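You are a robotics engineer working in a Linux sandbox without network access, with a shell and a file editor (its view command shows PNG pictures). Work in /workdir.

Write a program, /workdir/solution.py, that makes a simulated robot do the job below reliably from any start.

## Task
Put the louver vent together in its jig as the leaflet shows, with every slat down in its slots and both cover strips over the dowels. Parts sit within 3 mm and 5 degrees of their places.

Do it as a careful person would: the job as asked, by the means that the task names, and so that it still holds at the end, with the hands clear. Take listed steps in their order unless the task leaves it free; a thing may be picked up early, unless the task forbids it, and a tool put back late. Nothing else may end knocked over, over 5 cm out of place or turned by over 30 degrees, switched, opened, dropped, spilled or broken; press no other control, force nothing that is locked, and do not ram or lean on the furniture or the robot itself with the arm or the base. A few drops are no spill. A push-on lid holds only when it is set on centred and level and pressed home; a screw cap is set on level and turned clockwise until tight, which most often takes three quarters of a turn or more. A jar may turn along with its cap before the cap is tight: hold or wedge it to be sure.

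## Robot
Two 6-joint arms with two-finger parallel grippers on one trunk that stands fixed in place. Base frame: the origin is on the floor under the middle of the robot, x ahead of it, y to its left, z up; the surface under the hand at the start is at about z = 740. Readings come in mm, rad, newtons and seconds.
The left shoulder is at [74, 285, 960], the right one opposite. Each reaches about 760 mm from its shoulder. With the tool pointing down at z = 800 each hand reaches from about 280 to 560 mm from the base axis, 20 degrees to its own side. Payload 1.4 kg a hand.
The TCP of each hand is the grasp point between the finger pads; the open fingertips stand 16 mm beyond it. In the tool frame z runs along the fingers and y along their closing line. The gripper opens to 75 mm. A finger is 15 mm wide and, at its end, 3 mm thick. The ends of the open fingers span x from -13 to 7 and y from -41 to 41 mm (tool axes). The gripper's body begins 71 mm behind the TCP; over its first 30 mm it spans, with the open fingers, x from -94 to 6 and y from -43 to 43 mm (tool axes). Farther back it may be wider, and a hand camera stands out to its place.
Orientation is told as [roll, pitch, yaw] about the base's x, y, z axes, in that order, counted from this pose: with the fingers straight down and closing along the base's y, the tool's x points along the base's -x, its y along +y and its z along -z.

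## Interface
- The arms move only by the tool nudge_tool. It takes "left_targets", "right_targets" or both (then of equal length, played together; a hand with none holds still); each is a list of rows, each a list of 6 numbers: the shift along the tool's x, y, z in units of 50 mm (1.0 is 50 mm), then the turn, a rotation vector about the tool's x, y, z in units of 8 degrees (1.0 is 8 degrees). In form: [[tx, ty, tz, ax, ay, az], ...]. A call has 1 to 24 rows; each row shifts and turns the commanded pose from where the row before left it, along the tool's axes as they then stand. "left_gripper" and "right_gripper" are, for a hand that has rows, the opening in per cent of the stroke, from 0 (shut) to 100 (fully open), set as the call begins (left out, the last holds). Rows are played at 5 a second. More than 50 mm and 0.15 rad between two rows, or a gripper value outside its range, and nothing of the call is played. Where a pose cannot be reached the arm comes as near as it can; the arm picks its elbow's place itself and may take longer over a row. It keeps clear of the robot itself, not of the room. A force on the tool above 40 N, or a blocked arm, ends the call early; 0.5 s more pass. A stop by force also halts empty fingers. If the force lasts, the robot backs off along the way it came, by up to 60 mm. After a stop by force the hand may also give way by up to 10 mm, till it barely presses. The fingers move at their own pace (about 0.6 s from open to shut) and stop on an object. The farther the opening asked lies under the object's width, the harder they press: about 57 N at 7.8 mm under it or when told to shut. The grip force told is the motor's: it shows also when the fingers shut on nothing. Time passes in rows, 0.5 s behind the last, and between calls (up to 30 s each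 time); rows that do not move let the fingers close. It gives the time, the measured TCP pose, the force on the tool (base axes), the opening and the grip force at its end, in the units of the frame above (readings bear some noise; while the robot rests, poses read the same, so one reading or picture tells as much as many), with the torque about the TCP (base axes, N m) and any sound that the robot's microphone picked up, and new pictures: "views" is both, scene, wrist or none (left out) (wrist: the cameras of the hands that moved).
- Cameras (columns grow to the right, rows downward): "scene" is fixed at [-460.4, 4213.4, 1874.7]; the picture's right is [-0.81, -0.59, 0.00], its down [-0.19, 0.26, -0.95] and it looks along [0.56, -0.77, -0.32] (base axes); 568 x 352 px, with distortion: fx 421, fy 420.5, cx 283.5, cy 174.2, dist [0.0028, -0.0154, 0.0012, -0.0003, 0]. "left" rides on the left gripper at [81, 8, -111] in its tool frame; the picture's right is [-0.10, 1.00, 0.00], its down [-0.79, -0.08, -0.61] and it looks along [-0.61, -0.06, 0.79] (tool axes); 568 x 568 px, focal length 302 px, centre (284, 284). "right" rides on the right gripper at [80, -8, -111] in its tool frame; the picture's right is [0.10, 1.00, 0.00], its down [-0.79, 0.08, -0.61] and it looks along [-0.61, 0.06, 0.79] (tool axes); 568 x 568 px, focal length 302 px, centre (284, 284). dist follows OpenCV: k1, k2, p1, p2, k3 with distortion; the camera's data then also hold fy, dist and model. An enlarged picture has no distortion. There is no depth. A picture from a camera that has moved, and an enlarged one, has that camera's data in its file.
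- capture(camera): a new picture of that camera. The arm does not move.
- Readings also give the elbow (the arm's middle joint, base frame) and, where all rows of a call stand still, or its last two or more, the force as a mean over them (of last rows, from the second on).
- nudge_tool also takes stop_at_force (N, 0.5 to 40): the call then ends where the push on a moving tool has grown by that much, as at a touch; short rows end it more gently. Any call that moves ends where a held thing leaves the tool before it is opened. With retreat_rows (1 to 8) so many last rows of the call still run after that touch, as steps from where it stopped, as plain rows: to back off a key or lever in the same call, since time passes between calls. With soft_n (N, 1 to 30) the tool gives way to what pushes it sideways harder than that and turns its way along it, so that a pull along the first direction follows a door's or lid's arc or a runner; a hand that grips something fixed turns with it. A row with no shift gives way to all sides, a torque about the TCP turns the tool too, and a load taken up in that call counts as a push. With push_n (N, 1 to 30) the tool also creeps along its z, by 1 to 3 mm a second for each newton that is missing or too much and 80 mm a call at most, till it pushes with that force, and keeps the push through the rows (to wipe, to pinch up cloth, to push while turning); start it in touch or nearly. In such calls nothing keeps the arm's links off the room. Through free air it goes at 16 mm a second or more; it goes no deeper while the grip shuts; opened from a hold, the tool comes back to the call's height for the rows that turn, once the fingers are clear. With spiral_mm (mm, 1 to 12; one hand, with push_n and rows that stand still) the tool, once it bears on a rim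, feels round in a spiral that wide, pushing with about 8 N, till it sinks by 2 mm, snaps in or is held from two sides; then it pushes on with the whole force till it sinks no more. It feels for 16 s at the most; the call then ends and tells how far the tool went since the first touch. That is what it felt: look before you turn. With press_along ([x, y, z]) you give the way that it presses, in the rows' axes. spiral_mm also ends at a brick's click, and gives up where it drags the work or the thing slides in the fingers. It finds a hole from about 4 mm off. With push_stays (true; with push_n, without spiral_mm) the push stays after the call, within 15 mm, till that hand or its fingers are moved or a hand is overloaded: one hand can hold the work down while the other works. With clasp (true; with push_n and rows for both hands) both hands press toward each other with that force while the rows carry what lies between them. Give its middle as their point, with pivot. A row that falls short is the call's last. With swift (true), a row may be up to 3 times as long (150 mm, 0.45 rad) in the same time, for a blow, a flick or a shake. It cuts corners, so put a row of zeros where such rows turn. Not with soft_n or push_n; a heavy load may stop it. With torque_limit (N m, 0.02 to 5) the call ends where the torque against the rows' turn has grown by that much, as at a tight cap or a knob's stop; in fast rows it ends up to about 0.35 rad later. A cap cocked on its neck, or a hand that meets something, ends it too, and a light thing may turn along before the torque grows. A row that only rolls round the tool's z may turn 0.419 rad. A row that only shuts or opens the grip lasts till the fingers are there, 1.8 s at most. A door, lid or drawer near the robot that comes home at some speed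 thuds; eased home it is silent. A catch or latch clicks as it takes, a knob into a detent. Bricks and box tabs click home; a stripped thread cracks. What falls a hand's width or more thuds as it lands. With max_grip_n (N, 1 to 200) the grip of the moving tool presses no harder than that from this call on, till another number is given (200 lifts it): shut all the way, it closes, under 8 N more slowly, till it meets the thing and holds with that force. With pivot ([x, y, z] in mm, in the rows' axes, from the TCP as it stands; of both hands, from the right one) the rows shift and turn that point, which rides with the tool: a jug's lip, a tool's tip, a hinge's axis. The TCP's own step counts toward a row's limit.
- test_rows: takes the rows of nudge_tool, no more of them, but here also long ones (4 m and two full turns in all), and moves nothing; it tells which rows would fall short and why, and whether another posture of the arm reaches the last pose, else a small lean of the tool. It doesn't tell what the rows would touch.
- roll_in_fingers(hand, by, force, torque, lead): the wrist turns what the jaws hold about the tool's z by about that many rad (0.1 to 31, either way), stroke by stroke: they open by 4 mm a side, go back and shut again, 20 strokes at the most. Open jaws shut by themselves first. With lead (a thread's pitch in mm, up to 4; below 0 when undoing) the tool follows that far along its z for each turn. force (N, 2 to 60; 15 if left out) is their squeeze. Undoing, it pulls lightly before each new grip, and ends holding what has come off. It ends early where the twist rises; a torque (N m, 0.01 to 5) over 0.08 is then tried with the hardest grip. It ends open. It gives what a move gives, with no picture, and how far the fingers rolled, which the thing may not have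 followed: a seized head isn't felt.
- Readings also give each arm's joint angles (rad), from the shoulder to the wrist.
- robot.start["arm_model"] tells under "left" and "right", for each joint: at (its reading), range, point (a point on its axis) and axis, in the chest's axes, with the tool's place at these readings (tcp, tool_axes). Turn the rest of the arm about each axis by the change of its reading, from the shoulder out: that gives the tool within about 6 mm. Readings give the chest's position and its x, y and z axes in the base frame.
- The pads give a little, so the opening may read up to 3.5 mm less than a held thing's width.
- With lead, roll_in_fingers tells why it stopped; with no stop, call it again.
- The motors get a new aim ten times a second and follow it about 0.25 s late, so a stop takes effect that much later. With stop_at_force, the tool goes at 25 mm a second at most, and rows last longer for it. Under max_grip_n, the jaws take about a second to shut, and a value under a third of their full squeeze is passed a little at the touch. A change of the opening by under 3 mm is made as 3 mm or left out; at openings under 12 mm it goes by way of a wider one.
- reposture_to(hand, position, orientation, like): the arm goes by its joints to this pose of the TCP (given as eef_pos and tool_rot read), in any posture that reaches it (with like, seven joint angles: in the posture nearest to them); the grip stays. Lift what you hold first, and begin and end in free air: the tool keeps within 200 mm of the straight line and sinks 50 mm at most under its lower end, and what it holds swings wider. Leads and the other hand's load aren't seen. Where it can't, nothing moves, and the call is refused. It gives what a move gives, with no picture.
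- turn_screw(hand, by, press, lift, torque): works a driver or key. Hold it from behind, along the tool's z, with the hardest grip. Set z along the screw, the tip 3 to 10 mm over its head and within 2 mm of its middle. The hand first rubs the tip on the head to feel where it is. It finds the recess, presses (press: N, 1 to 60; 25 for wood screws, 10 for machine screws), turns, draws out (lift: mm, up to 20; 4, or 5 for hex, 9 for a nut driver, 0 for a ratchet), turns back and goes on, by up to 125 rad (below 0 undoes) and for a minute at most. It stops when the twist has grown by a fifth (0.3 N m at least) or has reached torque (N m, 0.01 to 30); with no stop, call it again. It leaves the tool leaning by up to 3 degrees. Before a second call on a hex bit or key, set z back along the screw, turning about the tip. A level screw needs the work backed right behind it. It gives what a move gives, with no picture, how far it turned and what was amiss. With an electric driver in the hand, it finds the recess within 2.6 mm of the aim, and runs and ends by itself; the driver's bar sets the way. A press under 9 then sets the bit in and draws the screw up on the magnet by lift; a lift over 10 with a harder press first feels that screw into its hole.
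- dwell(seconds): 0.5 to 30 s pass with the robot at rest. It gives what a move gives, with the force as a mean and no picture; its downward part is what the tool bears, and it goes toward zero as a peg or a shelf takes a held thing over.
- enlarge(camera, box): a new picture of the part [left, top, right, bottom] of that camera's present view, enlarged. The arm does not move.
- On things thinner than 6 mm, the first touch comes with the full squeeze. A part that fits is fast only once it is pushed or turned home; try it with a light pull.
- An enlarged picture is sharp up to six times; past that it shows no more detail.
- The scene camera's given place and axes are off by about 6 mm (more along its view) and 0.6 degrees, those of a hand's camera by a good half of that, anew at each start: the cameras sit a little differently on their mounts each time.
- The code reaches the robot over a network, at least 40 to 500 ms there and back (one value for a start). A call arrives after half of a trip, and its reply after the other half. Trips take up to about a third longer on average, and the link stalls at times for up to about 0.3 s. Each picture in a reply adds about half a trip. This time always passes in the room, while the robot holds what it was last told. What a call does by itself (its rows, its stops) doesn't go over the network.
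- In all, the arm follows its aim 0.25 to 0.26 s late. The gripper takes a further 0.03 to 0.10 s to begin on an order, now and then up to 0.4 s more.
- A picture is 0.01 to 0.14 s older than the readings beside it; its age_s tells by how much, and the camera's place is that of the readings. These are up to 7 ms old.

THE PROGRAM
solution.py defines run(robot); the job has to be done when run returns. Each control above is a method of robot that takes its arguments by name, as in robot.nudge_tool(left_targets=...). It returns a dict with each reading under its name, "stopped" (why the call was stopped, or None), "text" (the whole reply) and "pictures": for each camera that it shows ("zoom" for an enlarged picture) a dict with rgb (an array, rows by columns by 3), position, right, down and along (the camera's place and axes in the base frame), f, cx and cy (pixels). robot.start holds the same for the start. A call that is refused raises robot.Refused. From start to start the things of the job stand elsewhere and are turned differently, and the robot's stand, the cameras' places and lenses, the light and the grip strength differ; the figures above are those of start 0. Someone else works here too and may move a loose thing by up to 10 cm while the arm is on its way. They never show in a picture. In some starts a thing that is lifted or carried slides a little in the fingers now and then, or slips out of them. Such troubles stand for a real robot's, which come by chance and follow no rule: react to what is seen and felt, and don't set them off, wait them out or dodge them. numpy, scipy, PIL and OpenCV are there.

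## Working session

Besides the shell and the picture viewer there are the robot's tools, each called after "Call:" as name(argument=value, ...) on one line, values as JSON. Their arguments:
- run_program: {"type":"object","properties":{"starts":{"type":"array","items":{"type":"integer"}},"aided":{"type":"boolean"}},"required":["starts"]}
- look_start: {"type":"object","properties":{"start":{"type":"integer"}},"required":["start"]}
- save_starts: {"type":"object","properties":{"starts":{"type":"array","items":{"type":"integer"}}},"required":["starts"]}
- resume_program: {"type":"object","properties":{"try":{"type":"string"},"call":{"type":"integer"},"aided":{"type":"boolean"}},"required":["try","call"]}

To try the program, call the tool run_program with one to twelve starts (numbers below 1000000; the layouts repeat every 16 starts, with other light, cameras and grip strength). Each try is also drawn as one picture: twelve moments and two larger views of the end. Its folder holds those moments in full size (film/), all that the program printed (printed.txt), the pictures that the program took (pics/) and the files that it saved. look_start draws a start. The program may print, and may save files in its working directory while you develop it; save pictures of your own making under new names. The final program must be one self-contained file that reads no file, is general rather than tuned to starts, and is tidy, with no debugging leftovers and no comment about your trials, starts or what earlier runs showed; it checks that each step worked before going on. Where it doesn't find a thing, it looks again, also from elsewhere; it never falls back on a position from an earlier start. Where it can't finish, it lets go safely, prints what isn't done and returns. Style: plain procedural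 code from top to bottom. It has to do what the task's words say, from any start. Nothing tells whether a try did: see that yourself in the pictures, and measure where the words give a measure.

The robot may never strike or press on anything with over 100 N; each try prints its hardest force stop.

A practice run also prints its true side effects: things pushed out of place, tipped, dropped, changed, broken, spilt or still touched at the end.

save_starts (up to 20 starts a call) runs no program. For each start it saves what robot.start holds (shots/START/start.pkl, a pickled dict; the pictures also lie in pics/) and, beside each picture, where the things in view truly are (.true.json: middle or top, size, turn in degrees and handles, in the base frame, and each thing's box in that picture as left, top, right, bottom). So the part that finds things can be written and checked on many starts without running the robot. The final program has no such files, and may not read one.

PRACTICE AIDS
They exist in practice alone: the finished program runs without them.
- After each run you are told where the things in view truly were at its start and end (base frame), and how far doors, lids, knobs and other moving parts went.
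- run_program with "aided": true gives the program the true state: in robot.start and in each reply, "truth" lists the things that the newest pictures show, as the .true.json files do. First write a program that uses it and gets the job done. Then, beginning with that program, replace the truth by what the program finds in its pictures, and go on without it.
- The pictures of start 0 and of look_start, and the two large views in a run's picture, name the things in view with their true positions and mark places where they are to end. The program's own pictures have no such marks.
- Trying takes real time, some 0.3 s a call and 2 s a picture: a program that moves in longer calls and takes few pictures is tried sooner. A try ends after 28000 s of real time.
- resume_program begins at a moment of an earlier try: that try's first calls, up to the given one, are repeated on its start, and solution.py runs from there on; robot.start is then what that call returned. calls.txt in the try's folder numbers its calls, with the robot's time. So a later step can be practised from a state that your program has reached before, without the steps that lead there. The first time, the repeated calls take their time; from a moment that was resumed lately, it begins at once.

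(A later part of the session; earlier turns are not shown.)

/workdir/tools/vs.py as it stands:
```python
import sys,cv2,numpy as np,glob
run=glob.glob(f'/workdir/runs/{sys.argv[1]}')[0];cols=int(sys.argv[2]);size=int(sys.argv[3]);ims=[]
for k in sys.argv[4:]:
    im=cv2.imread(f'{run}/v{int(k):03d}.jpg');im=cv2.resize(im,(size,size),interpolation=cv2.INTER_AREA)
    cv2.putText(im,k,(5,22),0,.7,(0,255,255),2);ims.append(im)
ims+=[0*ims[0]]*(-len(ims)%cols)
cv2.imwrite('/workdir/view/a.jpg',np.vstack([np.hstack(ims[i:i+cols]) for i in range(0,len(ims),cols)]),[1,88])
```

View /workdir/runs/019_start1/film.png

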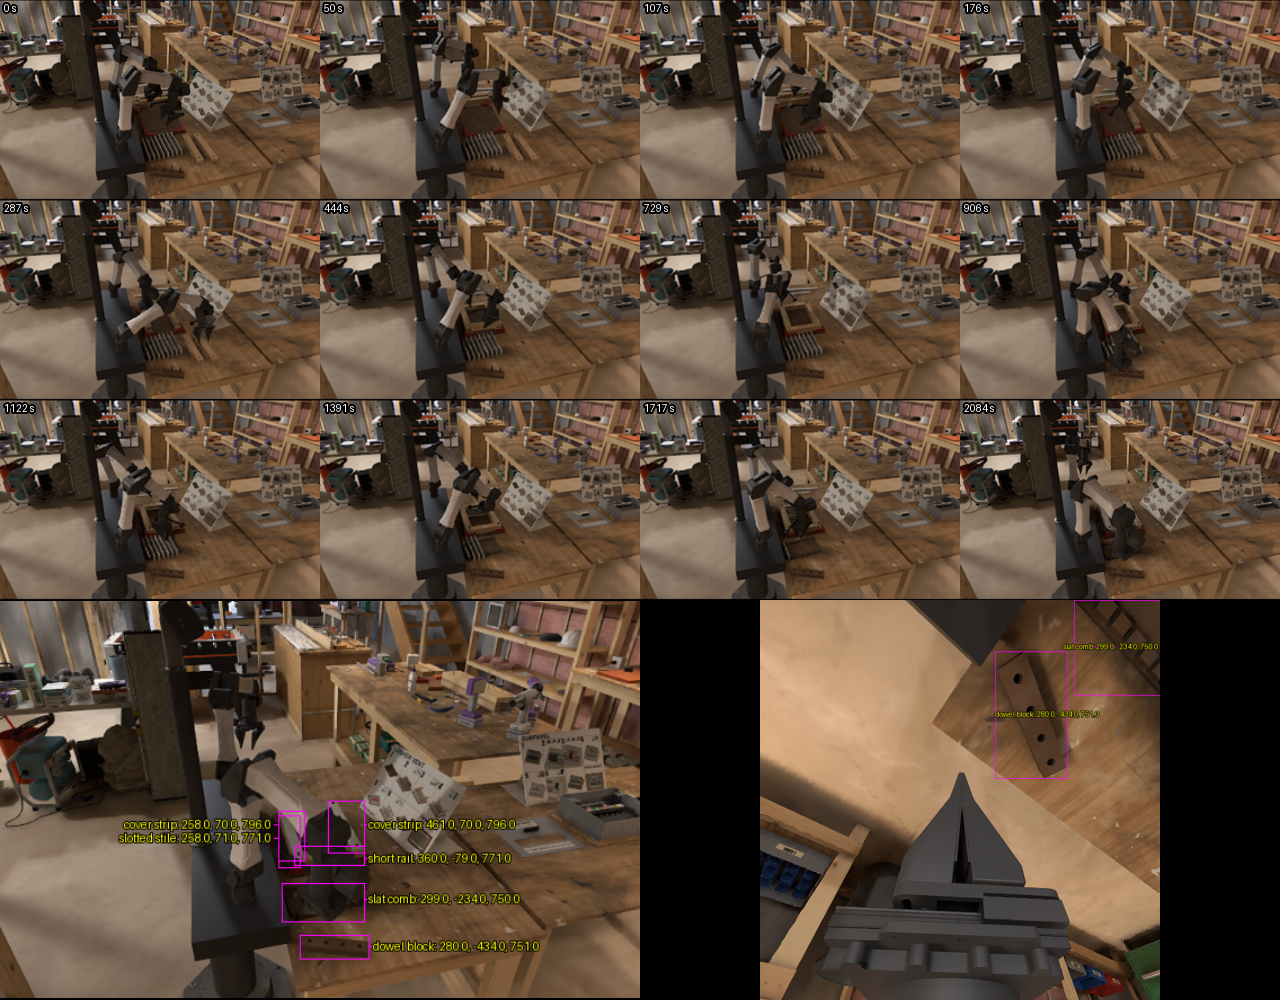

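```bash
cd /workdir; for s in 1 3 14; do echo == $s; grep -h "SEAT\|END\|SETBACK\|STOPPED\|TEXT\|search\|push_home\|drive_again" runs/019_start$s/trace.txt | cut -c1-150; done; echo; grep -v "settle\|grip" runs/019_start5/trace.txt | cut -c1-200
```

```text
== 1
[42] SEAT 0 far stile t=87 cpu=15
[78] SEAT 1 near stile t=168 cpu=18
[119] SEAT 2 left rail t=252 cpu=21
[172] SEAT 3 right rail t=368 cpu=25
[208] SEAT 4 far left dowel t=452 cpu=28
[279] SEAT 5 near left dowel t=618 cpu=32
[330] SEAT 6 far right dowel t=749 cpu=34
[381] SEAT 7 near right dowel t=865 cpu=37
[443] SEAT 8 slat 1 from the left t=1032 cpu=40
[477] SEAT 9 slat 2 from the left t=1107 cpu=42
[517] SEAT 10 slat 3 from the left t=1191 cpu=46
[564] SEAT 11 slat 4 from the left t=1295 cpu=49
[603] SEAT 12 slat 5 from the left t=1386 cpu=52
[644] SEAT 13 slat 6 from the left t=1495 cpu=56
[674] SETBACK in put_in : the slat 3 did not go in
[698] SEAT 14 slat 7 from the left t=1660 cpu=60
[733] SEAT 15 slat 8 from the left t=1757 cpu=63
[743]   TEXT right hand out of reach, approached as far as the arm can: row 7 (row 7: the arm would meet the robot's body; short by 1.0 mm and 0.052 r
[743] SETBACK in glide : the arm was stopped
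[755] SETBACK in go : there is no free way
[756] SETBACK in go : there is no free way
[787] SETBACK in put_in : the slat 1 had slid in the fingers
[814] SEAT 16 far strip t=1962 cpu=87
[851] SEAT 17 near strip t=2055 cpu=90
[898] END 18 t=2175 cpu=97
== 3
[42] SEAT 0 far stile t=79 cpu=14
[89] SEAT 1 near stile t=167 cpu=18
[128] SEAT 2 left rail t=258 cpu=22
[191] SEAT 3 right rail t=407 cpu=27
[232] SEAT 4 far left dowel t=489 cpu=30
[305] SEAT 5 near left dowel t=661 cpu=35
[380] SEAT 6 far right dowel t=841 cpu=39
[427] SEAT 7 near right dowel t=964 cpu=42
[482] SEAT 8 slat 1 from the left t=1101 cpu=45
[527] SEAT 9 slat 2 from the left t=1192 cpu=48
[566] SEAT 10 slat 3 from the left t=1279 cpu=51
[609] SEAT 11 slat 4 from the left t=1375 cpu=55
[653] SEAT 12 slat 5 from the left t=1471 cpu=58
[695] SEAT 13 slat 6 from the left t=1578 cpu=61
[742] SEAT 14 slat 7 from the left t=1701 cpu=65
[784] SEAT 15 slat 8 from the left t=1800 cpu=68
[824] SEAT 16 far strip t=1887 cpu=71
[893] SETBACK in put_in : the strip 2 had slid in the fingers
[919] SEAT 17 near strip t=2145 cpu=80
[969] END 18 t=2260 cpu=87
== 14
[42] SEAT 0 far stile t=84 cpu=15
[80] SEAT 1 near stile t=161 cpu=17
[119] SEAT 2 left rail t=245 cpu=19
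[182] SEAT 3 right rail t=387 cpu=25
[229] SEAT 4 far left dowel t=482 cpu=29
[301] SEAT 5 near left dowel t=650 cpu=34
[351] SEAT 6 far right dowel t=783 cpu=36
[405] SEAT 7 near right dowel t=905 cpu=39
[464] SEAT 8 slat 1 from the left t=1052 cpu=41
[504] SEAT 9 slat 2 from the left t=1132 cpu=45
[542] SEAT 10 slat 3 from the left t=1216 cpu=48
[585] SEAT 11 slat 4 from the left t=1329 cpu=51
[622] SEAT 12 slat 5 from the left t=1420 cpu=54
[661] SEAT 13 slat 6 from the left t=1510 cpu=57
[696] SEAT 14 slat 7 from the left t=1595 cpu=60
[735] SEAT 15 slat 8 from the left t=1687 cpu=63
[783] SEAT 16 far strip t=1798 cpu=71
[823] SEAT 17 near strip t=1898 cpu=75
[866] END 18 t=2008 cpu=78

[41]   find ['comb'] True [('comb', [399.0, -242.0, 750.0], 98)] v 3 15
[41]   find ['near stile', 'far stile'] True [('far stile', [442.0, 383.0, 759.0], 1)] v 3 15
[41]   find ['near stile'] True [('near stile', [474.0, 317.0, 759.0], 1)] v 3 15
[41]   find ['strip 1'] True [('strip 1', [536.0, 568.0, 746.0], 6)] v 3 15
[41]   find ['strip 2'] True [('strip 2', [604.0, 465.0, 746.0], 4)] v 3 15
[41]   find ['rail 1'] True [('rail 1', [568.0, -252.0, 759.0], 93)] v 3 15
[41]   find ['rail 2'] True [('rail 2', [621.0, -54.0, 759.0], 92)] v 3 15
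[41]   find ['block'] True [('block', [434.0, -424.0, 751.0], -164)] v 3 15
[41]   find ['leaflet'] True [('leaflet', [158.0, 22.0, 872.0], 92)] v 3 15
[42] SEAT 0 far stile t=85 cpu=14
[43] LEG far stile left cost 4.2 tip [-89.7   0.    1. ] z [0.57, 0.0, -0.82] open 58 askew 0 lift 0.0 rel 54
[47]   refit far stile True v [17] moved [ 0.2  0.2 -0.3  0.1 -0.1  0.1] tally [89, 116, 4, 6]
[55]   refit far stile True v [18] moved [ 0.7  0.   1.6 -0.1 -0.4  0. ] tally [66, 114, 7, 12]
[56] LEG far stile left cost 0.0 tip [-90.5  -0.    0.1] z [0.57, 0.0, -0.82] lift 0.0 rel 54
[66]   refit far stile True v [19, 21] moved [ 0.1 -0.2 -0.2 -0.1  0.1 -0. ] tally [73, 114, 7, 12] [153, 193, 15, 20]
[69]   off [0.4 1.  6.9 0.4 1.  7.8] F [-0.9, -0.6, -1.6]
[70]   off [ 0.5 -0.1 -1.4  0.5  0.1 -0.5] F [-2.6, -0.4, -0.3]
[74]   refit far stile True v [23] moved [ 0.1  0.1  0.1 -0.1  0.2  0.1] tally [154, 189, 16, 20]
[74]   off [ 1.2 -0.5 -0.5  1.2 -0.5 -0. ] F [0.8, 0.7, 0.8]
[82]   refit far stile True v [25, 27] moved [ 0.7 -0.5 -0.5 -0.   0.   0. ] tally [174, 220, 16, 20] [75, 115, 4, 6]
[82]   off [ 0.6 -0.5 -0.4  0.6 -0.3 -0.5] F 
[82] SEAT 1 near stile t=172 cpu=17
[83] LEG near stile left cost 1.7 tip [-0.6  0.  -0.2] z [0.41, 0.0, -0.91] open 58 askew 0 lift 1.0 rel 54
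[87]   refit near stile True v [29] moved [-0.   0.3 -0.4 -0.  -0.2 -0. ] tally [74, 99, 0, 0]
[90]   refit near stile True v [30] moved [0.1 0.5 0.3 0.2 0.3 0.1] tally [148, 215, 23, 29]
[99]   refit near stile True v [31] moved [-2.5 -0.  -0.7 -0.  -0.  -0.2] tally [58, 90, 0, 0]
[100] LEG near stile left cost 1.2 tip [1.8 0.  0.5] z [0.41, 0.0, -0.91] lift 1.0 rel 54
[100]   park ['right']
[112]   refit near stile True v [32, 34] moved [-0.1 -0.1  0.2 -0.1 -0.   0.1] tally [65, 90, 0, 0] [68, 82, 22, 32]
[115]   off [0.2 0.8 6.7 0.2 1.  7.6] F [-0.1, -0.1, -2.3]
[116]   off [ 0.1  0.6 -0.1  0.1  1.5 -0.2] F [1.3, 0.8, -0.2]
[120]   refit near stile True v [36] moved [ 0.   0.   0.1  0.1  0.1 -0. ] tally [75, 88, 21, 30]
[120]   off [ 0.6 -0.1 -0.1  0.6  0.3 -0.4] F [1.1, -0.6, -1.1]
[128]   refit near stile True v [38, 40] moved [-0.2 -0.4 -0.4  0.4  0.   0.1] tally [117, 134, 29, 37] [79, 99, 0, 0]
[128]   off [ 0.3  0.8 -0.2  0.3  0.2 -0.5] F 
[128] SEAT 2 left rail t=278 cpu=24
[129] SETBACK in plan_leg : no way to take it was found
[129] SETBACK in plan_leg : no way to take it was found
[130] SETBACK in plan_leg : no way to take it was found
[130] SETBACK in plan_leg : no way to take it was found
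[131] SETBACK in plan_leg : no way to take it was found
[131] SETBACK in plan_leg : no way to take it was found
[132] SETBACK in plan_leg : no way to take it was found
[132] SETBACK in plan_leg : no way to take it was found
[133] SETBACK in plan_leg : no way to take it was found
[133] SETBACK in plan_leg : no way to take it was found
[134] SETBACK in plan_leg : no way to take it was found
[134] SETBACK in plan_leg : no way to take it was found
[135] SETBACK in plan_leg : no way to take it was found
[135] SETBACK in plan_leg : no way to take it was found
[136] SETBACK in plan_leg : no way to take it was found
[136] SETBACK in plan_leg : no way to take it was found
[137] SETBACK in plan_leg : no way to take it was found
[137] SETBACK in plan_leg : no way to take it was found
[138] SETBACK in plan_leg : no way to take it was found
[138] SETBACK in plan_leg : no way to take it was found
[139] SETBACK in plan_leg : no way to take it was found
[139] SETBACK in plan_leg : no way to take it was found
[140] SETBACK in plan_leg : no way to take it was found
[140] SETBACK in plan_leg : no way to take it was found
[140]   park ['left']
[142]   park ['right']
[144] END 2 t=351 cpu=61
```

```bash
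cd /workdir; sed -n 285,335p src/d_vision.py; cat tools/dev.py tools/replay.py; ls shots | head -50; ls runs; grep -h "leaflet" runs/01[0-9]_start*/trace.txt | cut -c1-120
```

```text
        draws = best[rng.integers(60, size=1200)] + rng.multivariate_normal(np.zeros(6), 0.7 * np.cov(best.T), 1200)
    met = hits[off_stops(hits) < 14]
    if (np.bincount((met[:, :2] > 0) @ [1, 2], minlength=4) > 4).sum() >= 3:
        seen, H = inv(eye) @ twist(root @ best[0]), np.diag(spread(5, 1.5) ** -2.0)
        for last in (False, False, True):
            P = JOB['P'].copy()
            absorb(relation('jig', camera), H, H @ untwist(inv(pose('jig')) @ pose(camera) @ seen), FIT_FLOOR)
            JOB['P'] = JOB['P'] if last else P
        if support(measure(view, 'jig')) > 0.5:
            return True
    restore(saved)
    return False


def prepare_search(view):
    """Straight segments of a view, and how strongly it shows an edge of each of eight directions."""
    if 'segments' in view:
        return
    smooth = cv2.GaussianBlur(view['log'], (0, 0), 0.8)
    gx, gy = (cv2.Sobel(smooth, cv2.CV_32F, a, 1 - a) / 8 for a in (1, 0))
    xx, xy, yy = (cv2.GaussianBlur((a * b).mean(2), (0, 0), 0.8) for a, b in ((gx, gx), (gx, gy), (gy, gy)))
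    maps = []
    for t in np.arange(8) * np.pi / 4:
        power = np.maximum(1.5 * ((xx - yy) * np.cos(t) + 2 * xy * np.sin(t)) - (xx + yy) / 2, 0)
        maps.append(cv2.GaussianBlur(power / (power + 0.045 ** 2), (0, 0), 1.0))
    free = np.ones(xx.shape, np.uint8)
    free[int(view['centre'][1] + view['horizon'] * view['f']):] = 0
    camera = inv(NODE[view['hand'] + ' camera']['T'])
    for side in (-1, 1):
        points = finger_points(side) + (0, side * view['reply'][view['hand'] + '_width'] / 2, 0)
        cv2.fillConvexPoly(free, cv2.convexHull(project(view, put(camera, points)).astype(np.int32)), 0)
    free = cv2.erode(free, np.ones((9, 9), np.uint8), borderValue=0)
    view['maps'] = np.where(free, np.array(maps), -1).astype(np.float16)
    warm = smooth[..., 0] - smooth[..., 1]
    around = cv2.medianBlur(np.clip(100 * warm + 100, 0, 255).astype(np.uint8), 41) / 100 - 1
    warmth = np.clip((warm - np.maximum(around, np.percentile(warm[free > 0], 60))) / 0.13, 0, 1)
    warmth[cv2.dilate((smooth @ np.float32([1, -2, 1]) > 0.45).astype(np.uint8), np.ones((5, 5))) > 0] = 0
    view['warmth'] = np.where(free, warmth, -1).astype(np.float16)
    grey = cv2.normalize(smooth.mean(2), None, 0, 255, cv2.NORM_MINMAX).astype(np.uint8)
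    found = cv2.createLineSegmentDetector(cv2.LSD_REFINE_STD, 0.8, 0.6, 1.2).detect(grey)[0]
    ends = np.zeros((0, 2, 2)) if found is None else found.reshape(-1, 2, 2).astype(float)
    middle = np.clip(ends.mean(1), 0, len(free) - 1).astype(int)
    view['segments'] = ends[(np.linalg.norm(ends[:, 0] - ends[:, 1], axis=1) > 20) & (free[middle[:, 1], middle[:, 0]] > 0)]


def top_outline(name, rest):
    """About a hundred samples of the upper edges of a thing at rest, with those of the slats in it."""
    kind, rows = NODE[name]['kind'], []
    members = [(rest, kind)]
    if kind == 'comb':
        members = [(rest @ NODE[n]['T'], 'slat') for n in family(name)[1:]]
import os,sys,glob,pickle,time
os.environ['OMP_NUM_THREADS']=os.environ['OPENBLAS_NUM_THREADS']='1'
for _f in sorted(glob.glob('/workdir/src/*.py')): exec(compile(open(_f).read(),_f,'exec'))
np.set_printoptions(precision=2,suppress=True,linewidth=190)
def rgb_of(v): return np.clip(np.exp(v['log'])-12,0,255).astype(np.uint8)
def draw(v,names=None,scale=1,gamma=.8,fingers=False):
    im=(255*(rgb_of(v)[...,::-1]/255.)**gamma).astype(np.uint8)
    im=cv2.resize(im,None,fx=scale,fy=scale,interpolation=cv2.INTER_CUBIC);C=pose(v['hand']+' camera');B=bodies_in_room(v['hand'])
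    L=[(NODE[n]['kind'],pose(n),B) for n in (things() if names is None else names)]
    if fingers: L+=[(k,pose(v['hand'])@o,[]) for k,o in finger_offsets(ARM[v['hand']]['width']).items()]
    for k,T,B in L:
        e,uv,n,J=visible_edges(v,C,k,T,B)
        for p,q in zip((uv+.5)*scale-.5,n):
            t=np.array([q[1],-q[0]])*1.2*scale
            cv2.line(im,tuple(((p-t)*16).astype(int).tolist()),tuple(((p+t)*16).astype(int).tolist()),(0,255,0),1,cv2.LINE_AA,4)
    return im[::-1,::-1]
def sheet(ims,cols,path='/workdir/view/a.jpg',scale=1):
    ims=[cv2.resize(np.ascontiguousarray(i),None,fx=scale,fy=scale,interpolation=cv2.INTER_AREA) for i in ims]
    ims+=[0*ims[0]]*(-len(ims)%cols)
    cv2.imwrite(path,np.vstack([np.hstack(ims[i:i+cols]) for i in range(0,len(ims),cols)]),[1,88])
def load_survey(run):
    L=pickle.load(open(f'/workdir/runs/{run}/log.pkl','rb'));NODE.clear();ARM.clear();build_models();start_filter(L[0]);V=[]
    for r in L[1:]:
        take_reading(r)
        for h,p in (r.get('pictures') or {}).items(): V.append(make_view(h,p))
    return L,V
def truth_of(L):
    T={}
    for r in L:
        tr=r.get('truth') or []
        for t in (tr['things'] if isinstance(tr,dict) else tr): T[(t['name'],tuple(t['centre']))]=t
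    return list(T.values())
def miss(name,TR):
    key=NODE[name]['kind'].split()[-1];c=[t for t in TR if t['name'].endswith(key)]
    if not c: return np.full(2,np.nan)
    d=[pose(name)[:2,3]-t['centre'][:2] for t in c];return min(d,key=np.linalg.norm)
def ortho(v,T,P):
    return sample(rgb_of(v),project(v,put(inv(pose(v['hand']+' camera'))@T,P.reshape(-1,3))).reshape(P.shape[:2]+(2,)))[...,::-1].copy()
def full_survey(run):
    L,V=load_survey(run);sight_jig(V[0]);sight_jig(V[7])
    for v in V: measure_all(v)
    list_things();o=[]
    for n in ('comb','near stile','far stile','strip 1','strip 2','rail 1','rail 2','block','leaflet'):
        find(n,V,least=.3);o.append(JOB['score'][0])
        if n=='far stile': tell_stiles_apart(V)
    return L,V,np.array(o)
# exec after dev.py:  replay(run, state, calls=None) runs fill() from a saved state on the logged replies
import pickle
class _Done(BaseException): pass
def load_log(run):
    L=[];f=open(glob.glob(f'/workdir/runs/{run}')[0]+'/log.pkl','rb')
    while True:
        try: L.append(pickle.load(f))
        except Exception: return L
def decode(q):
    q=dict(q)
    if q.get('pictures'): q['pictures']={c:dict(p,rgb=cv2.imdecode(p['rgb'],1)) for c,p in q['pictures'].items()}
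    return q
class Replay:
    replay=True
    class Refused(Exception): pass
    def __init__(s,L,at,until): s.L=L;s.at=at;s.until=until;s.start=decode(L[0][2])
    def __getattr__(s,n):
        def f(**k):
            s.at+=1
            if s.at>=len(s.L) or s.at>s.until or s.L[s.at][0]!=n: print('replay ends at',s.at,n);raise _Done()
            return decode(s.L[s.at][2])
        return f
def load_state(run,name):
    build_models();s=pickle.load(open(glob.glob(f'/workdir/runs/{run}')[0]+f'/{name}.pkl','rb'))
    restore(s[0]);JOB.update(reply=s[1],rng=s[2],seated=s[3],eyes=[],setbacks=[],shyness=0);JOB['bench']=s[7] if len(s)>7 else ConvexHull(np.vstack([marks(n) for n in things()])[:,:2]).equations;seats=list_seats()
    for seat,n in zip(seats,s[3]): seat['name']=n
    return s,seats
def replay(run,k,until=1e9):
    s,seats=load_state(run,f'state{k:02d}');JOB['robot']=Replay(load_log(run),s[4],until)
    try: print(fill(seats[k]))
    except _Done: pass
    return seats
0
1
10
11
12
13
14
15
2
3
4
5
6
7
8
9
002_start1
003_start0
004_start0
005_start0
005_start16
005_start32
006_start16
007_start0
007_start1
007_start2
007_start3
007_start4
007_start5
007_start6
007_start7
008_start10
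008_start11
008_start12
008_start13
008_start14
008_start15
008_start8
008_start9
009_start14
010_start14
010_start8
011_start1
011_start14
011_start3
011_start8
012_start14
012_start8
013_start14
014_start14
015_start1
015_start14
015_start3
015_start8
016_start1
016_start14
016_start3
016_start8
017_start1
018_start1
019_start1
019_start14
019_start3
019_start5
[41]   find ['leaflet'] True [('leaflet', [734.0, 49.0, 873.0], 99)] v 3 15
[41]   find ['leaflet'] True [('leaflet', [704.0, 111.0, 873.0], 79)] v 3 15
[41]   find ['leaflet'] True [('leaflet', [855.0, 26.0, 873.0], 103)] v 3 15
[41]   find ['leaflet'] True [('leaflet', [669.0, 96.0, 872.0], 94)] v 3 15
[41]   find ['leaflet'] True [('leaflet', [734.0, 47.0, 873.0], 99)] v 3 15
[41]   find ['leaflet'] True [('leaflet', [704.0, 109.0, 872.0], 79)] v 3 15
[41]   find ['leaflet'] True [('leaflet', [856.0, 24.0, 873.0], 103)] v 3 15
[41]   find ['leaflet'] True [('leaflet', [669.0, 97.0, 872.0], 94)] v 3 15
[41]   find ['leaflet'] True [('leaflet', [734.0, 46.0, 873.0], 99)] v 3 15
[41]   find ['leaflet'] True [('leaflet', [704.0, 108.0, 872.0], 79)] v 3 15
[41]   find ['leaflet'] True [('leaflet', [858.0, 19.0, 872.0], 103)] v 3 15
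[41]   find ['leaflet'] True [('leaflet', [158.0, 22.0, 872.0], 92)] v 3 15
```

View /workdir/runs/019_start5/film.png

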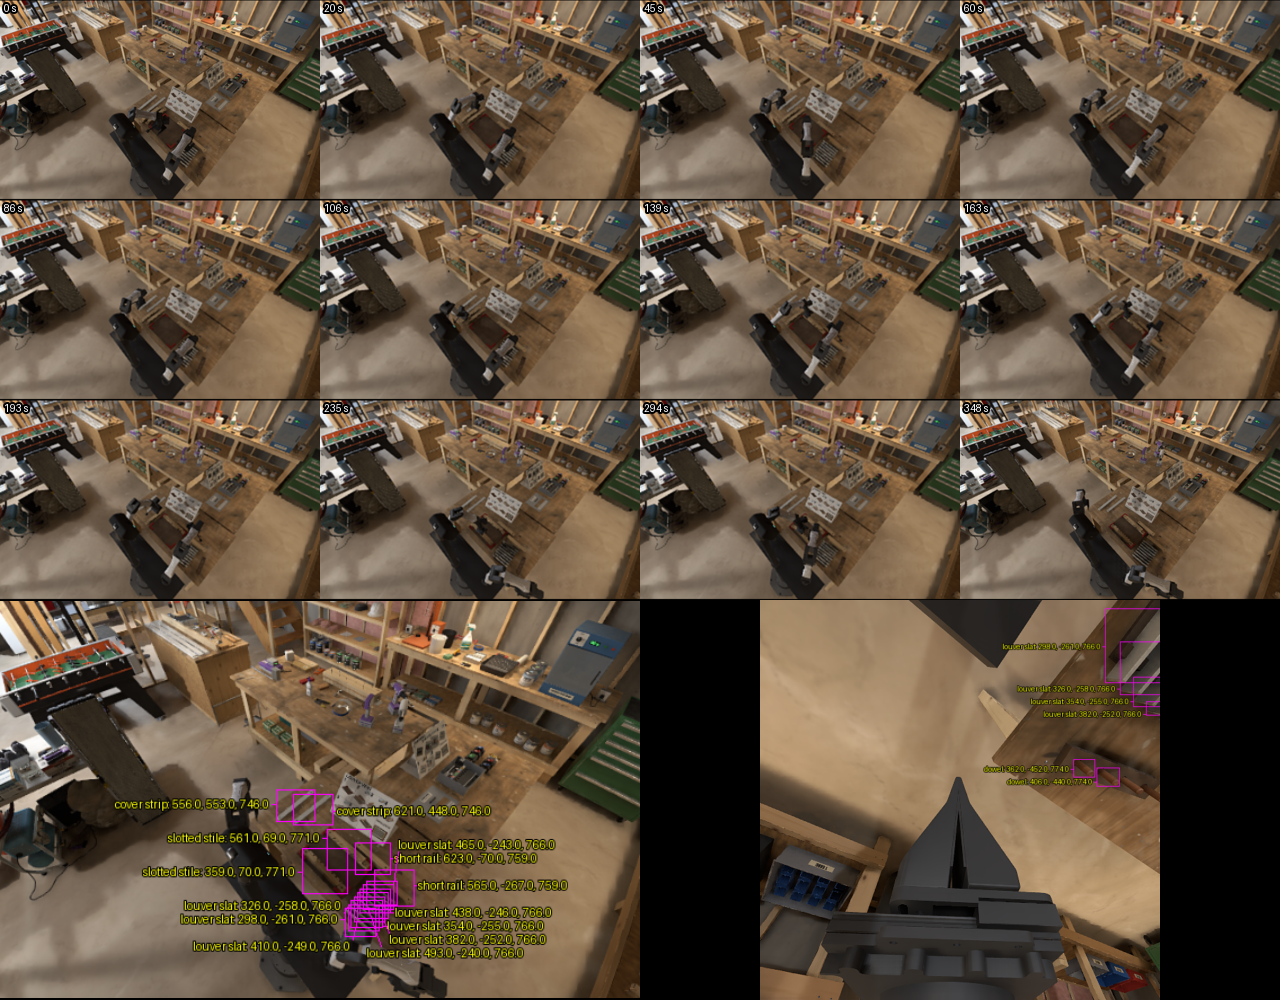

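```bash
cd /workdir; free -g | head -2; awk '/SEAT 4 /,/SEAT 6 /' runs/019_start3/trace.txt | cut -c1-170; echo; awk '/SEAT 13 /,/SEAT 14 /' runs/019_start1/trace.txt | cut -c1-170; echo;  awk '/SEAT 15 /,/SEAT 16 /' runs/019_start1/trace.txt | cut -c1-190; echo; awk '/SEAT 16 /,/SEAT 17 /' runs/019_start3/trace.txt | cut -c1-170
```

```text
               total        used        free      shared  buff/cache   available
Mem:               3           0           3           0           0           3
[232] SEAT 4 far left dowel t=489 cpu=30
[233] LEG dowel 4 right cost 17.0 tip [15.  0.  1.] z [-1.0, 0.0, 0.0] open 30 askew 0 stop [398.9 -82.9 928.7] aloft True
[237]   refit dowel 4 True v [65] moved [-0. -0. -0.  0. -0.  0.] tally [20, 25, 0, 0]
[241]   refit dowel 4 True v [67] moved [-0.  0.  0.  0. -0.  0.] tally [19, 25, 0, 0]
[246]   grip r 0 -> 8.5 54.6N
[250]   refit dowel 4 True v [68] moved [-2.6 -0.1 -0.7  0.  -0.8  0.1] tally [14, 17, 3, 3]
[251] LEG dowel 4 right cost 16.7 tip [17.6  0.   1.4] z [-1.0, 0.0, 0.01] stop [446.8 112.3 906. ] aloft True
[251]   park ['left']
[258]   settle r 3 [ 0.6 -0.3  0.9  0.1  0.1 -0.1]
[259] LEG dowel 4 left cost 11.8 tip [15.4  0.  -2.6] z [-0.87, 0.0, -0.5] open 30 askew 0 lift 0.0 rel 26
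[263]   refit dowel 4 True v [70] moved [ 2.3 -0.   1.1  0.   0.3 -0.2] tally [19, 22, 5, 5]
[267]   grip l 0 -> 8.5 55.0N
[268]   grip r 28 -> 28.3 0.1N
[271]   refit dowel 4 True v [71] moved [-0.9  0.  -1.   0.  -0.6 -0. ] tally [15, 18, 4, 4]
[272] LEG dowel 4 left cost 5.6 tip [16.3 -0.  -1.9] z [-0.87, -0.0, -0.49] lift 0.0 rel 24
[275]   settle l 1 [ 1.5  0.6  1.9 -0.2  0.2 -0.2]
[282]   refit dowel 4 True v [73, 75] moved [-0.1  0.  -0.4 -0.   0.1  0. ] tally [16, 18, 4, 4] [12, 20, 5, 5]
[286]   settle l 4 [-0.4 -0.   0.1  0.  -0.2 -0. ]
[287]   off [ 0.3  0.5 35.4 -0.2  0.5 35.4] F [0.1, 0.3, -0.4]
[288]   off [-0.7  0.1 34.5 -0.5  0.  34.5] F [-0.5, -0.1, 3.4]
[289]   off [ 0.1 -1.  35.3  0.  -1.1 35.3] F [3.3, -0.2, 0.0]
[290]   off [-1.6  0.1 29.2 -1.   0.1 29.2] F [-0.3, 0.8, 7.9]
[291]   off [ 0.2  0.4 30.5  0.1  0.5 30.5] F [-1.3, 0.7, 0.5]
[292]   off [-4.3  0.2 16.7 -3.1  0.3 16.7] F [1.0, 0.6, 11.3]
[293]   off [-0.6  0.7 18.8 -0.5  0.7 18.8] F [-0.1, -0.2, -0.2]
[294]   off [-5.  -0.3 13.2 -4.  -0.4 13.2] F [0.3, -0.8, 18.2]
[295]   off [ 0.1 -0.3 16.2  0.2 -0.3 16.2] F [-0.3, 0.2, 0.8]
[296]   off [-6.9 -1.1 -3.9 -5.1 -0.8 -4. ] F [0.3, -0.1, 17.1]
[297]   off [-0.7 -1.2 -0.2 -0.7 -1.  -0.2] F [3.1, -1.7, 1.1]
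[298]   grip l 24 -> 24.6 0.1N
[305]   refit dowel 4 True v [77, 79] moved [-0.4  0.4 -0.4  0.   0.2  0. ] tally [7, 10, 4, 5] [8, 10, 5, 5]
[305]   off [ 0.3  0.4 -0.4  0.5  0.4 -0.4] F 
[305] SEAT 5 near left dowel t=661 cpu=35
[306] LEG dowel 3 right cost 10.9 tip [16.4  0.   4.4] z [-0.87, 0.0, 0.5] open 30 askew 0 stop [406.8 -26.1 923.4] aloft True
[311]   refit dowel 3 False v [81] moved [0. 0. 0. 0. 0. 0.] tally [0, 0, 0, 0]
[315]   refit dowel 3 True v [83] moved [ 0.   0.1  0.   0.   0.  -0.2] tally [20, 25, 0, 0]
[318]   settle r 2 [ 0.4  0.9 -1.  -0.1 -0.2 -0.2]
[320]   grip r 0 -> 8.5 55.0N
[324]   refit dowel 3 False v [84] moved [0. 0. 0. 0. 0. 0.] tally [0, 0, 0, 0]
[325] LEG dowel 3 right cost 10.5 tip [16.4  0.   4.4] z [-0.87, 0.0, 0.5] stop [466.6  95.5 929.7] aloft True
[325]   park ['left']
[332] LEG dowel 3 left cost 5.2 tip [15.  0.  1.] z [-1.0, 0.0, 0.0] open 30 askew 0 lift 0.0 rel 26
[337]   refit dowel 3 True v [86] moved [ 0.3 -0.1  0.3  0.  -0.3  0. ] tally [25, 27, 0, 0]
[338]   settle l 1 [-0.   1.1 -0.7  0.1 -0.1  0.2]
[340]   grip l 0 -> 8.5 54.9N
[341]   grip r 28 -> 28.3 0.1N
[344]   refit dowel 3 True v [87] moved [-1.   0.   0.   0.  -0.9  0. ] tally [12, 17, 1, 1]
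[345] LEG dowel 3 left cost 0.2 tip [16.  -0.   0.7] z [-1.0, 0.0, 0.02] lift 0.0 rel 24
[354]   refit dowel 3 True v [89, 91] moved [-0.9 -0.  -0.4 -0.   0.6  0. ] tally [16, 17, 1, 1] [15, 20, 3, 3]
[356]   off [ 0.8 -0.1 35.5  0.7 -0.  35.5] F [-0.5, 0.3, -0.3]
[357]   off [ 0.3 -0.4 34.2  0.4 -0.3 34.2] F [-1.0, 0.7, 3.6]
[358]   off [ 0.3 -0.5 34.4  0.2 -0.5 34.4] F [0.8, -0.5, 1.3]
[359]   off [-0.3 -0.5 30.8 -0.1 -0.4 30.8] F [0.3, -0.8, 8.1]
[360]   off [ 0.3 -0.6 31.2  0.5 -0.6 31.2] F [-0.2, 0.5, -0.2]
[361]   off [-0.6 -1.  23.4 -0.3 -0.9 23.4] F [0.7, 0.4, 10.7]
[362]   off [ 0.5 -0.1 24.3  0.5 -0.1 24.3] F [1.1, 0.5, -0.7]
[363]   off [-1.1 -1.4  8.6 -0.4 -0.9  8.6] F [-0.2, -0.1, 10.1]
[364]   off [ 0.5 -0.1 10.4  0.6  0.  10.4] F [0.8, -0.8, 0.4]
[365]   off [-1.2 -1.9 -1.6 -0.8 -1.3 -1.6] F [0.7, 0.1, 17.0]
[366]   off [ 0.5 -0.7  0.9  0.4 -0.5  0.9] F [0.3, -0.1, 0.4]
[367]   off [-1.2 -1.3 -2.  -1.1 -1.  -2. ] F [0.3, -0.1, 24.3]
[368]   off [ 0.6 -0.7  2.8  0.6 -0.8  2.8] F [0.3, 0.6, 0.6]
[369]   off [-3.4 -0.8 -3.4 -2.6 -0.7 -3.4] F [0.2, 0.3, 25.7]
[370]   off [ 0.6 -0.6  1.   0.5 -0.5  1. ] F [-0.3, -0.1, 0.6]
[371]   off [-5.2 -0.3 -6.1 -4.  -0.2 -6.1] F [0.3, -0.4, 29.0]
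[372]   off [ 0.4 -0.6 -0.7  0.5 -0.4 -0.7] F [0.0, -0.1, 0.8]
[373]   grip l 24 -> 24.4 0.2N
[380]   refit dowel 3 True v [93, 95] moved [-0.4  0.2 -0.3 -0.   0.1  0.2] tally [7, 10, 4, 5] [12, 15, 0, 0]
[380]   off [ 0.2  0.1 -0.4  0.3  0.3 -0.4] F 
[380] SEAT 6 far right dowel t=841 cpu=39

[644] SEAT 13 slat 6 from the left t=1495 cpu=56
[645] LEG slat 3 right cost 0.1 tip [-12.1   0.    6. ] z [0.0, 0.0, -1.0] open 26 askew 0 lift 1.5 rel 22
[649]   refit slat 3 True v [155] moved [ 0. -0.  0. -0. -0. -0.] tally [25, 46, 4, 4]
[653]   grip r 0 -> 5.0 57.2N
[657]   refit slat 3 True v [156] moved [ 0.6 -0.1 -0.7 -0.7 -0.5 -0.1] tally [16, 22, 2, 2]
[658] LEG slat 3 right cost 0.0 tip [-12.6  -0.    6.8] z [-0.01, 0.01, -1.0] lift 1.5 rel 21
[668]   refit slat 3 True v [157, 159] moved [-0.1 -0.2  0.2 -0.1 -0.2 -0.2] tally [14, 22, 2, 2] [50, 53, 17, 18]
[672]   off [-0.5  1.3 31.2 -0.6  2.6 31.2] F [-1.5, -4.2, 2.7]
[673]   off [-1.3  1.  29.9 -1.3  2.3 29.5] F [-1.0, -1.5, 2.3]
[674] SETBACK in put_in : the slat 3 did not go in
[675] LEG slat 3 right cost 1.0 tip [-12.4   0.1   6.7] z [-0.01, 0.01, -1.0] lift 1.5 rel 21
[677]   settle r 1 [1.3 0.4 0.7 0.1 0.2 0. ]
[683]   refit slat 3 True v [160, 162] moved [ 0.9  0.   0.7  0.1 -1.6 -0. ] tally [15, 22, 1, 2] [44, 56, 5, 12]
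[686]   off [-0.8  0.5 24.9 -0.8 -0.2 24.7] F [-0.1, 0.2, -0.4]
[687]   off [ 0.4  0.7 -0.1  0.4 -0.1  0.3] F [0.8, 0.5, 0.0]
[691]   refit slat 3 True v [164] moved [-0.3 -0.   0.2  0.   0.   0. ] tally [32, 43, 1, 1]
[691]   off [-0.8  0.3  0.7 -0.8 -0.4 -0. ] F [0.7, 0.8, 0.5]
[692]   grip r 21 -> 21.0 0.1N
[698]   refit slat 3 True v [166, 167] moved [-1.4  1.5 -2.5  9.6  0.6 -0.9] tally [33, 36, 0, 0] [19, 30, 2, 2]
[698]   off [-1.4  2.8 -1.5 -1.4  0.1 -3.5] F 
[698] SEAT 14 slat 7 from the left t=1660 cpu=60

[733] SEAT 15 slat 8 from the left t=1757 cpu=63
[734] LEG slat 1 right cost 7.6 tip [10.7  0.   6. ] z [0.0, 0.0, -1.0] open 26 askew 4 lift 26.0 rel 15
[737]   refit slat 1 True v [176] moved [-0.  0. -0.  0.  0. -0.] tally [34, 45, 2, 2]
[742]   refit slat 1 True v [178] moved [-0.  0.  0.  0. -0.  0.] tally [38, 45, 9, 18]
[743]   TEXT right hand out of reach, approached as far as the arm can: row 7 (row 7: the arm would meet the robot's body; short by 1.0 mm and 0.052 rad)
[743] SETBACK in glide : the arm was stopped
[744] LEG slat 1 right cost 8.3 tip [10.7  0.   6. ] z [0.0, 0.0, -1.0] open 26 askew 8 lift 26.0 rel 15
[748]   refit slat 1 True v [179] moved [-0.  0. -0.  0.  0.  0.] tally [25, 44, 2, 2]
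[753]   refit slat 1 True v [181] moved [-0.  0.  0.  0. -0.  0.] tally [37, 41, 3, 4]
[753]   park ['left']
[755] SETBACK in go : there is no free way
[756] LEG slat 1 right cost 8.5 tip [22.   0.   7.5] z [0.21, 0.0, -0.98] open 26 askew 8 lift 26.0 rel 15
[756]   park ['left']
[756] SETBACK in go : there is no free way
[757] LEG slat 1 right cost 8.6 tip [22.   0.   7.5] z [0.21, 0.0, -0.98] open 26 askew 8 lift 26.0 rel 15
[762]   refit slat 1 True v [183] moved [ 0.  0.  0.  0. -0.  0.] tally [31, 36, 1, 2]
[762]   park ['left']
[767]   refit slat 1 True v [185] moved [-0.  0. -0.  0.  0.  0.] tally [42, 51, 2, 4]
[771]   settle r 2 [-0.6 -0.8 -0.2 -0.   0.1  0. ]
[773]   grip r 0 -> 4.5 57.0N
[777]   refit slat 1 True v [186] moved [-0.2 -0.   0.9  1.6  0.7  0.2] tally [21, 25, 0, 0]
[778] LEG slat 1 right cost 5.5 tip [22.1  0.2  6.8] z [0.22, -0.03, -0.98] lift 26.0 rel 14
[781]   settle r 1 [ 0.2 -1.3  1.   0.1 -0.1  0. ]
[787]   refit slat 1 True v [187, 188] moved [  1.3   0.  -11.1   0.3   0.1  -0.1] tally [23, 26, 0, 0] [36, 51, 17, 20]
[787] SETBACK in put_in : the slat 1 had slid in the fingers
[788] LEG slat 1 right cost 3.4 tip [20.9  0.3 17.9] z [0.22, -0.03, -0.97] lift 18.0 rel 14
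[796]   refit slat 1 True v [189, 191] moved [-0.8  0.1 -0.2  0.2 -0.  -0. ] tally [24, 26, 0, 0] [47, 53, 11, 18]
[800]   off [-0.1 -0.9  9.1 -0.1 -0.3  8.9] F [0.3, 0.3, -0.3]
[801]   off [ 0.2 -1.1  1.8  0.2 -0.8  2. ] F [-0.2, -0.3, 0.0]
[802]   off [-1.9 -1.1 -2.6 -2.  -0.4 -3.6] F [-0.4, -0.3, 0.0]
[806]   refit slat 1 True v [193] moved [ 0.5 -0.1 -0.3  0.1 -0.4  0.1] tally [38, 50, 9, 17]
[806]   off [ 0.7 -0.9 -2.9  0.7 -0.7 -1.8] F [-0.1, -0.4, -0.1]
[807]   grip r 14 -> 13.7 0.1N
[814]   refit slat 1 True v [195, 197] moved [-0.6  1.6 -0.7  7.7  0.   0. ] tally [30, 33, 0, 0] [23, 39, 1, 1]
[814]   off [-0.6  1.6 -0.7 -0.6  1.7 -0.8] F 
[814] SEAT 16 far strip t=1962 cpu=87

[824] SEAT 16 far strip t=1887 cpu=71
[825] LEG strip 2 left cost 23.3 tip [-0.7  0.  -2. ] z [0.21, 0.0, -0.98] open 54 askew 0 stop [433.4 155.  912. ] aloft True
[829]   refit strip 2 True v [209] moved [ 0.2  0.1  0.   0.  -0.  -0. ] tally [44, 46, 10, 11]
[832]   grip l 0 -> 32.9 55.2N
[836]   refit strip 2 True v [210] moved [ 0.   0.2 -2.2  0.   0.2 -0.1] tally [37, 44, 0, 0]
[837] LEG strip 2 left cost 22.3 tip [-0.7 -0.2  0.2] z [0.21, -0.0, -0.98] stop [410.6 131.1 921.1] aloft True
[842] LEG strip 2 right cost 17.8 tip [-156.5    0.     1.4] z [0.71, 0.0, -0.71] open 54 askew 0 lift 1.7 rel 50
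[847]   refit strip 2 True v [212] moved [-0.4 -0.   0.3 -0.4  0.2  0. ] tally [64, 78, 0, 0]
[849]   settle r 2 [ 1.5  1.1  0.2  0.1 -0.1  0.2]
[851]   grip r 0 -> 32.9 54.8N
[852]   grip l 53 -> 52.9 0.1N
[855]   refit strip 2 True v [213] moved [ 0.8 -0.2 -0.7 -0.2 -0.3 -0.2] tally [37, 47, 0, 0]
[856] LEG strip 2 left cost 25.3 tip [-23.    0.   -3.5] z [0.0, 0.0, -1.0] open 54 askew 0 stop [507.   71.3 873. ] aloft True
[859]   refit strip 2 True v [214] moved [-1.   0.8 -0.   0.1  0.1  0.4] tally [43, 53, 9, 11]
[863]   grip l 0 -> 33.1 54.8N
[864]   grip r 53 -> 52.9 0.1N
[867]   refit strip 2 True v [215] moved [ 0.   0.1 -1.3  0.  -0.7  0.1] tally [15, 19, 0, 0]
[868] LEG strip 2 right cost 16.9 tip [133.1   0.    1.3] z [-0.57, 0.0, -0.82] open 54 askew 0 lift 1.7 rel 50
[873]   refit strip 2 True v [217] moved [ 1.5 -0.2 -0.5 -0.   0.2 -0.2] tally [24, 30, 11, 16]
[877]   grip r 0 -> 33.4 55.2N
[878]   grip l 53 -> 53.1 0.2N
[881]   refit strip 2 True v [218] moved [-1.7 -0.5 -1.8 -0.1 -0.4  0.2] tally [19, 26, 8, 11]
[882] LEG strip 2 right cost 5.7 tip [134.8   0.1   2.1] z [-0.58, 0.0, -0.81] lift 1.7 rel 49
[888]   settle r 4 [-11.3 -11.4  12.3   2.9  -0.9   1.7]
[893]   refit strip 2 True v [219, 220] moved [ 0.1 -0.1  0.7 -0.3  0.5  0. ] tally [20, 26, 10, 11] [52, 79, 9, 13]
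[893] SETBACK in put_in : the strip 2 had slid in the fingers
[894] LEG strip 2 right cost 6.0 tip [134.7   0.2   2.6] z [-0.57, 0.01, -0.82] lift 1.7 rel 49
[897]   settle r 2 [-0.7 -0.3  1.7  0.1  0.1  0.2]
[902]   refit strip 2 True v [221, 222] moved [ 0.   0.4 -7.8 -0.1 -3.1 -0.1] tally [20, 26, 8, 11] [63, 95, 16, 22]
[906]   settle r 4 [-0.7 -0.1  0.6 -0.  -0.1  0.2]
[907]   off [-0.7 -0.5 18.  -0.7  0.9 17.7] F [1.8, 0.2, -0.3]
[908]   off [ 1.9  0.8 -1.2  1.9 -0.5  5.8] F [1.3, 0.8, 0.5]
[909]   off [ 0.6 -0.1 -1.3  0.6 -0.7 -0.4] F [-0.5, 0.1, 2.0]
[912]   refit strip 2 True v [223] moved [-0.   0.3  0.6  0.4  0.2 -0.1] tally [65, 88, 12, 22]
[912]   off [ 0.6 -0.   0.3  0.6 -0.9 -0.3] F [0.6, 0.8, 1.4]
[913]   grip r 49 -> 49.5 0.1N
[919]   refit strip 2 True v [224, 226] moved [ 0.7 -0.8  0.3 -0.1  0.1 -0.2] tally [74, 100, 12, 21] [36, 56, 8, 11]
[919]   off [ 0.8 -0.3  0.5  0.8 -1.3  0.1] F 
[919] SEAT 17 near strip t=2145 cpu=80
```

```bash
cd /workdir; python3 tools/vs.py 019_start1 2 700 166 167 195 197; for s in 1 3 14; do awk '/SEAT 8 /,/END/' runs/019_start$s/trace.txt | grep -B3 "SEAT\|END" | grep "refit" | cut -c1-150; done
```

```text
[477]   refit slat 8 True v [112, 113] moved [ 1.1  0.1 -1.5  3.1 -0.  -0.2] tally [31, 32, 0, 0] [23, 32, 2, 2]
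[517]   refit slat 7 True v [121, 122] moved [-0.4  0.3 -1.4  2.8 -0.  -0.3] tally [29, 32, 0, 0] [25, 33, 2, 3]
[564]   refit slat 6 True v [133, 134] moved [ 0.3  0.3 -1.5  2.8 -0.1 -0.1] tally [31, 32, 0, 0] [24, 33, 2, 3]
[603]   refit slat 5 True v [142, 143] moved [-0.3  0.2 -1.3  3.  -0.  -0.2] tally [31, 32, 0, 0] [24, 33, 2, 3]
[644]   refit slat 4 True v [152, 153] moved [ 1.1  0.1 -1.4  3.2 -0.1 -0.1] tally [31, 32, 0, 0] [24, 33, 3, 4]
[698]   refit slat 3 True v [166, 167] moved [-1.4  1.5 -2.5  9.6  0.6 -0.9] tally [33, 36, 0, 0] [19, 30, 2, 2]
[733]   refit slat 2 True v [174, 175] moved [-1.1  0.  -0.6  2.3 -0.  -0. ] tally [30, 32, 0, 1] [21, 31, 2, 2]
[814]   refit slat 1 True v [195, 197] moved [-0.6  1.6 -0.7  7.7  0.   0. ] tally [30, 33, 0, 0] [23, 39, 1, 1]
[851]   refit strip 1 True v [204, 205] moved [-0.1 -0.1 -0.6 -0.7 -0.   0.3] tally [72, 103, 16, 19] [37, 49, 8, 9]
[527]   refit slat 1 True v [128, 130] moved [-0.1 -0.  -1.7  2.1  0.  -0. ] tally [16, 16, 0, 0] [27, 44, 0, 0]
[566]   refit slat 2 True v [137, 139] moved [ 0.  -0.8 -1.4 -0.7 -0.  -0.1] tally [31, 32, 0, 0] [26, 36, 1, 2]
[609]   refit slat 3 True v [148, 149] moved [-0.  -0.1 -1.5  2.6 -0.  -0. ] tally [16, 16, 0, 0] [29, 38, 3, 3]
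[653]   refit slat 4 True v [161, 162] moved [-0.1  0.1 -1.4  2.8 -0.  -0. ] tally [29, 32, 0, 0] [28, 37, 3, 3]
[695]   refit slat 5 True v [171, 172] moved [-0.1  0.2 -1.5  2.3 -0.   0.2] tally [16, 16, 0, 0] [25, 34, 3, 3]
[742]   refit slat 6 True v [184, 185] moved [-0.2  0.1 -1.3  2.7 -0.   0.1] tally [29, 33, 0, 0] [26, 36, 3, 3]
[784]   refit slat 7 True v [194, 196] moved [-0.  -0.8 -1.  -0.6  0.   0.1] tally [32, 33, 0, 0] [22, 37, 0, 0]
[824]   refit slat 8 True v [205, 207] moved [-1.1 -0.  -1.2  2.5  0.   0.1] tally [31, 32, 0, 0] [33, 52, 2, 2]
[919]   refit strip 2 True v [224, 226] moved [ 0.7 -0.8  0.3 -0.1  0.1 -0.2] tally [74, 100, 12, 21] [36, 56, 8, 11]
[504]   refit slat 1 True v [117, 118] moved [ 0.   0.2 -1.4  2.6 -0.1 -0.1] tally [29, 32, 0, 0] [24, 32, 1, 2]
[542]   refit slat 2 True v [127, 128] moved [ 0.3  0.1 -1.2  2.1  0.  -0.1] tally [32, 33, 0, 0] [24, 32, 1, 2]
[585]   refit slat 3 True v [135, 136] moved [-0.  -0.  -1.3  2.2  0.  -0.1] tally [31, 32, 0, 0] [25, 34, 0, 0]
[622]   refit slat 4 True v [142, 143] moved [ 0.2  0.  -1.2  2.3  0.  -0.1] tally [32, 32, 0, 0] [25, 33, 2, 2]
[661]   refit slat 5 True v [151, 152] moved [ 0.3  0.1 -1.3  2.5 -0.1 -0.2] tally [29, 32, 0, 0] [25, 33, 2, 3]
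[696]   refit slat 6 True v [159, 161] moved [-1.   0.  -1.4  2.2 -0.1 -0.1] tally [31, 33, 0, 0] [21, 31, 3, 4]
[735]   refit slat 7 True v [171, 173] moved [-1.   0.2 -1.4  1.6  0.1  0.2] tally [16, 16, 0, 0] [23, 29, 4, 4]
[783]   refit slat 8 True v [185, 187] moved [-1.  -0.1 -1.2  2.3  0.  -0. ] tally [16, 16, 0, 0] [32, 48, 1, 1]
[823]   refit strip 1 True v [197, 198] moved [ 0.3 -0.5 -0.7 -0.7  0.2 -0.2] tally [68, 94, 17, 23] [43, 54, 2, 3]
```

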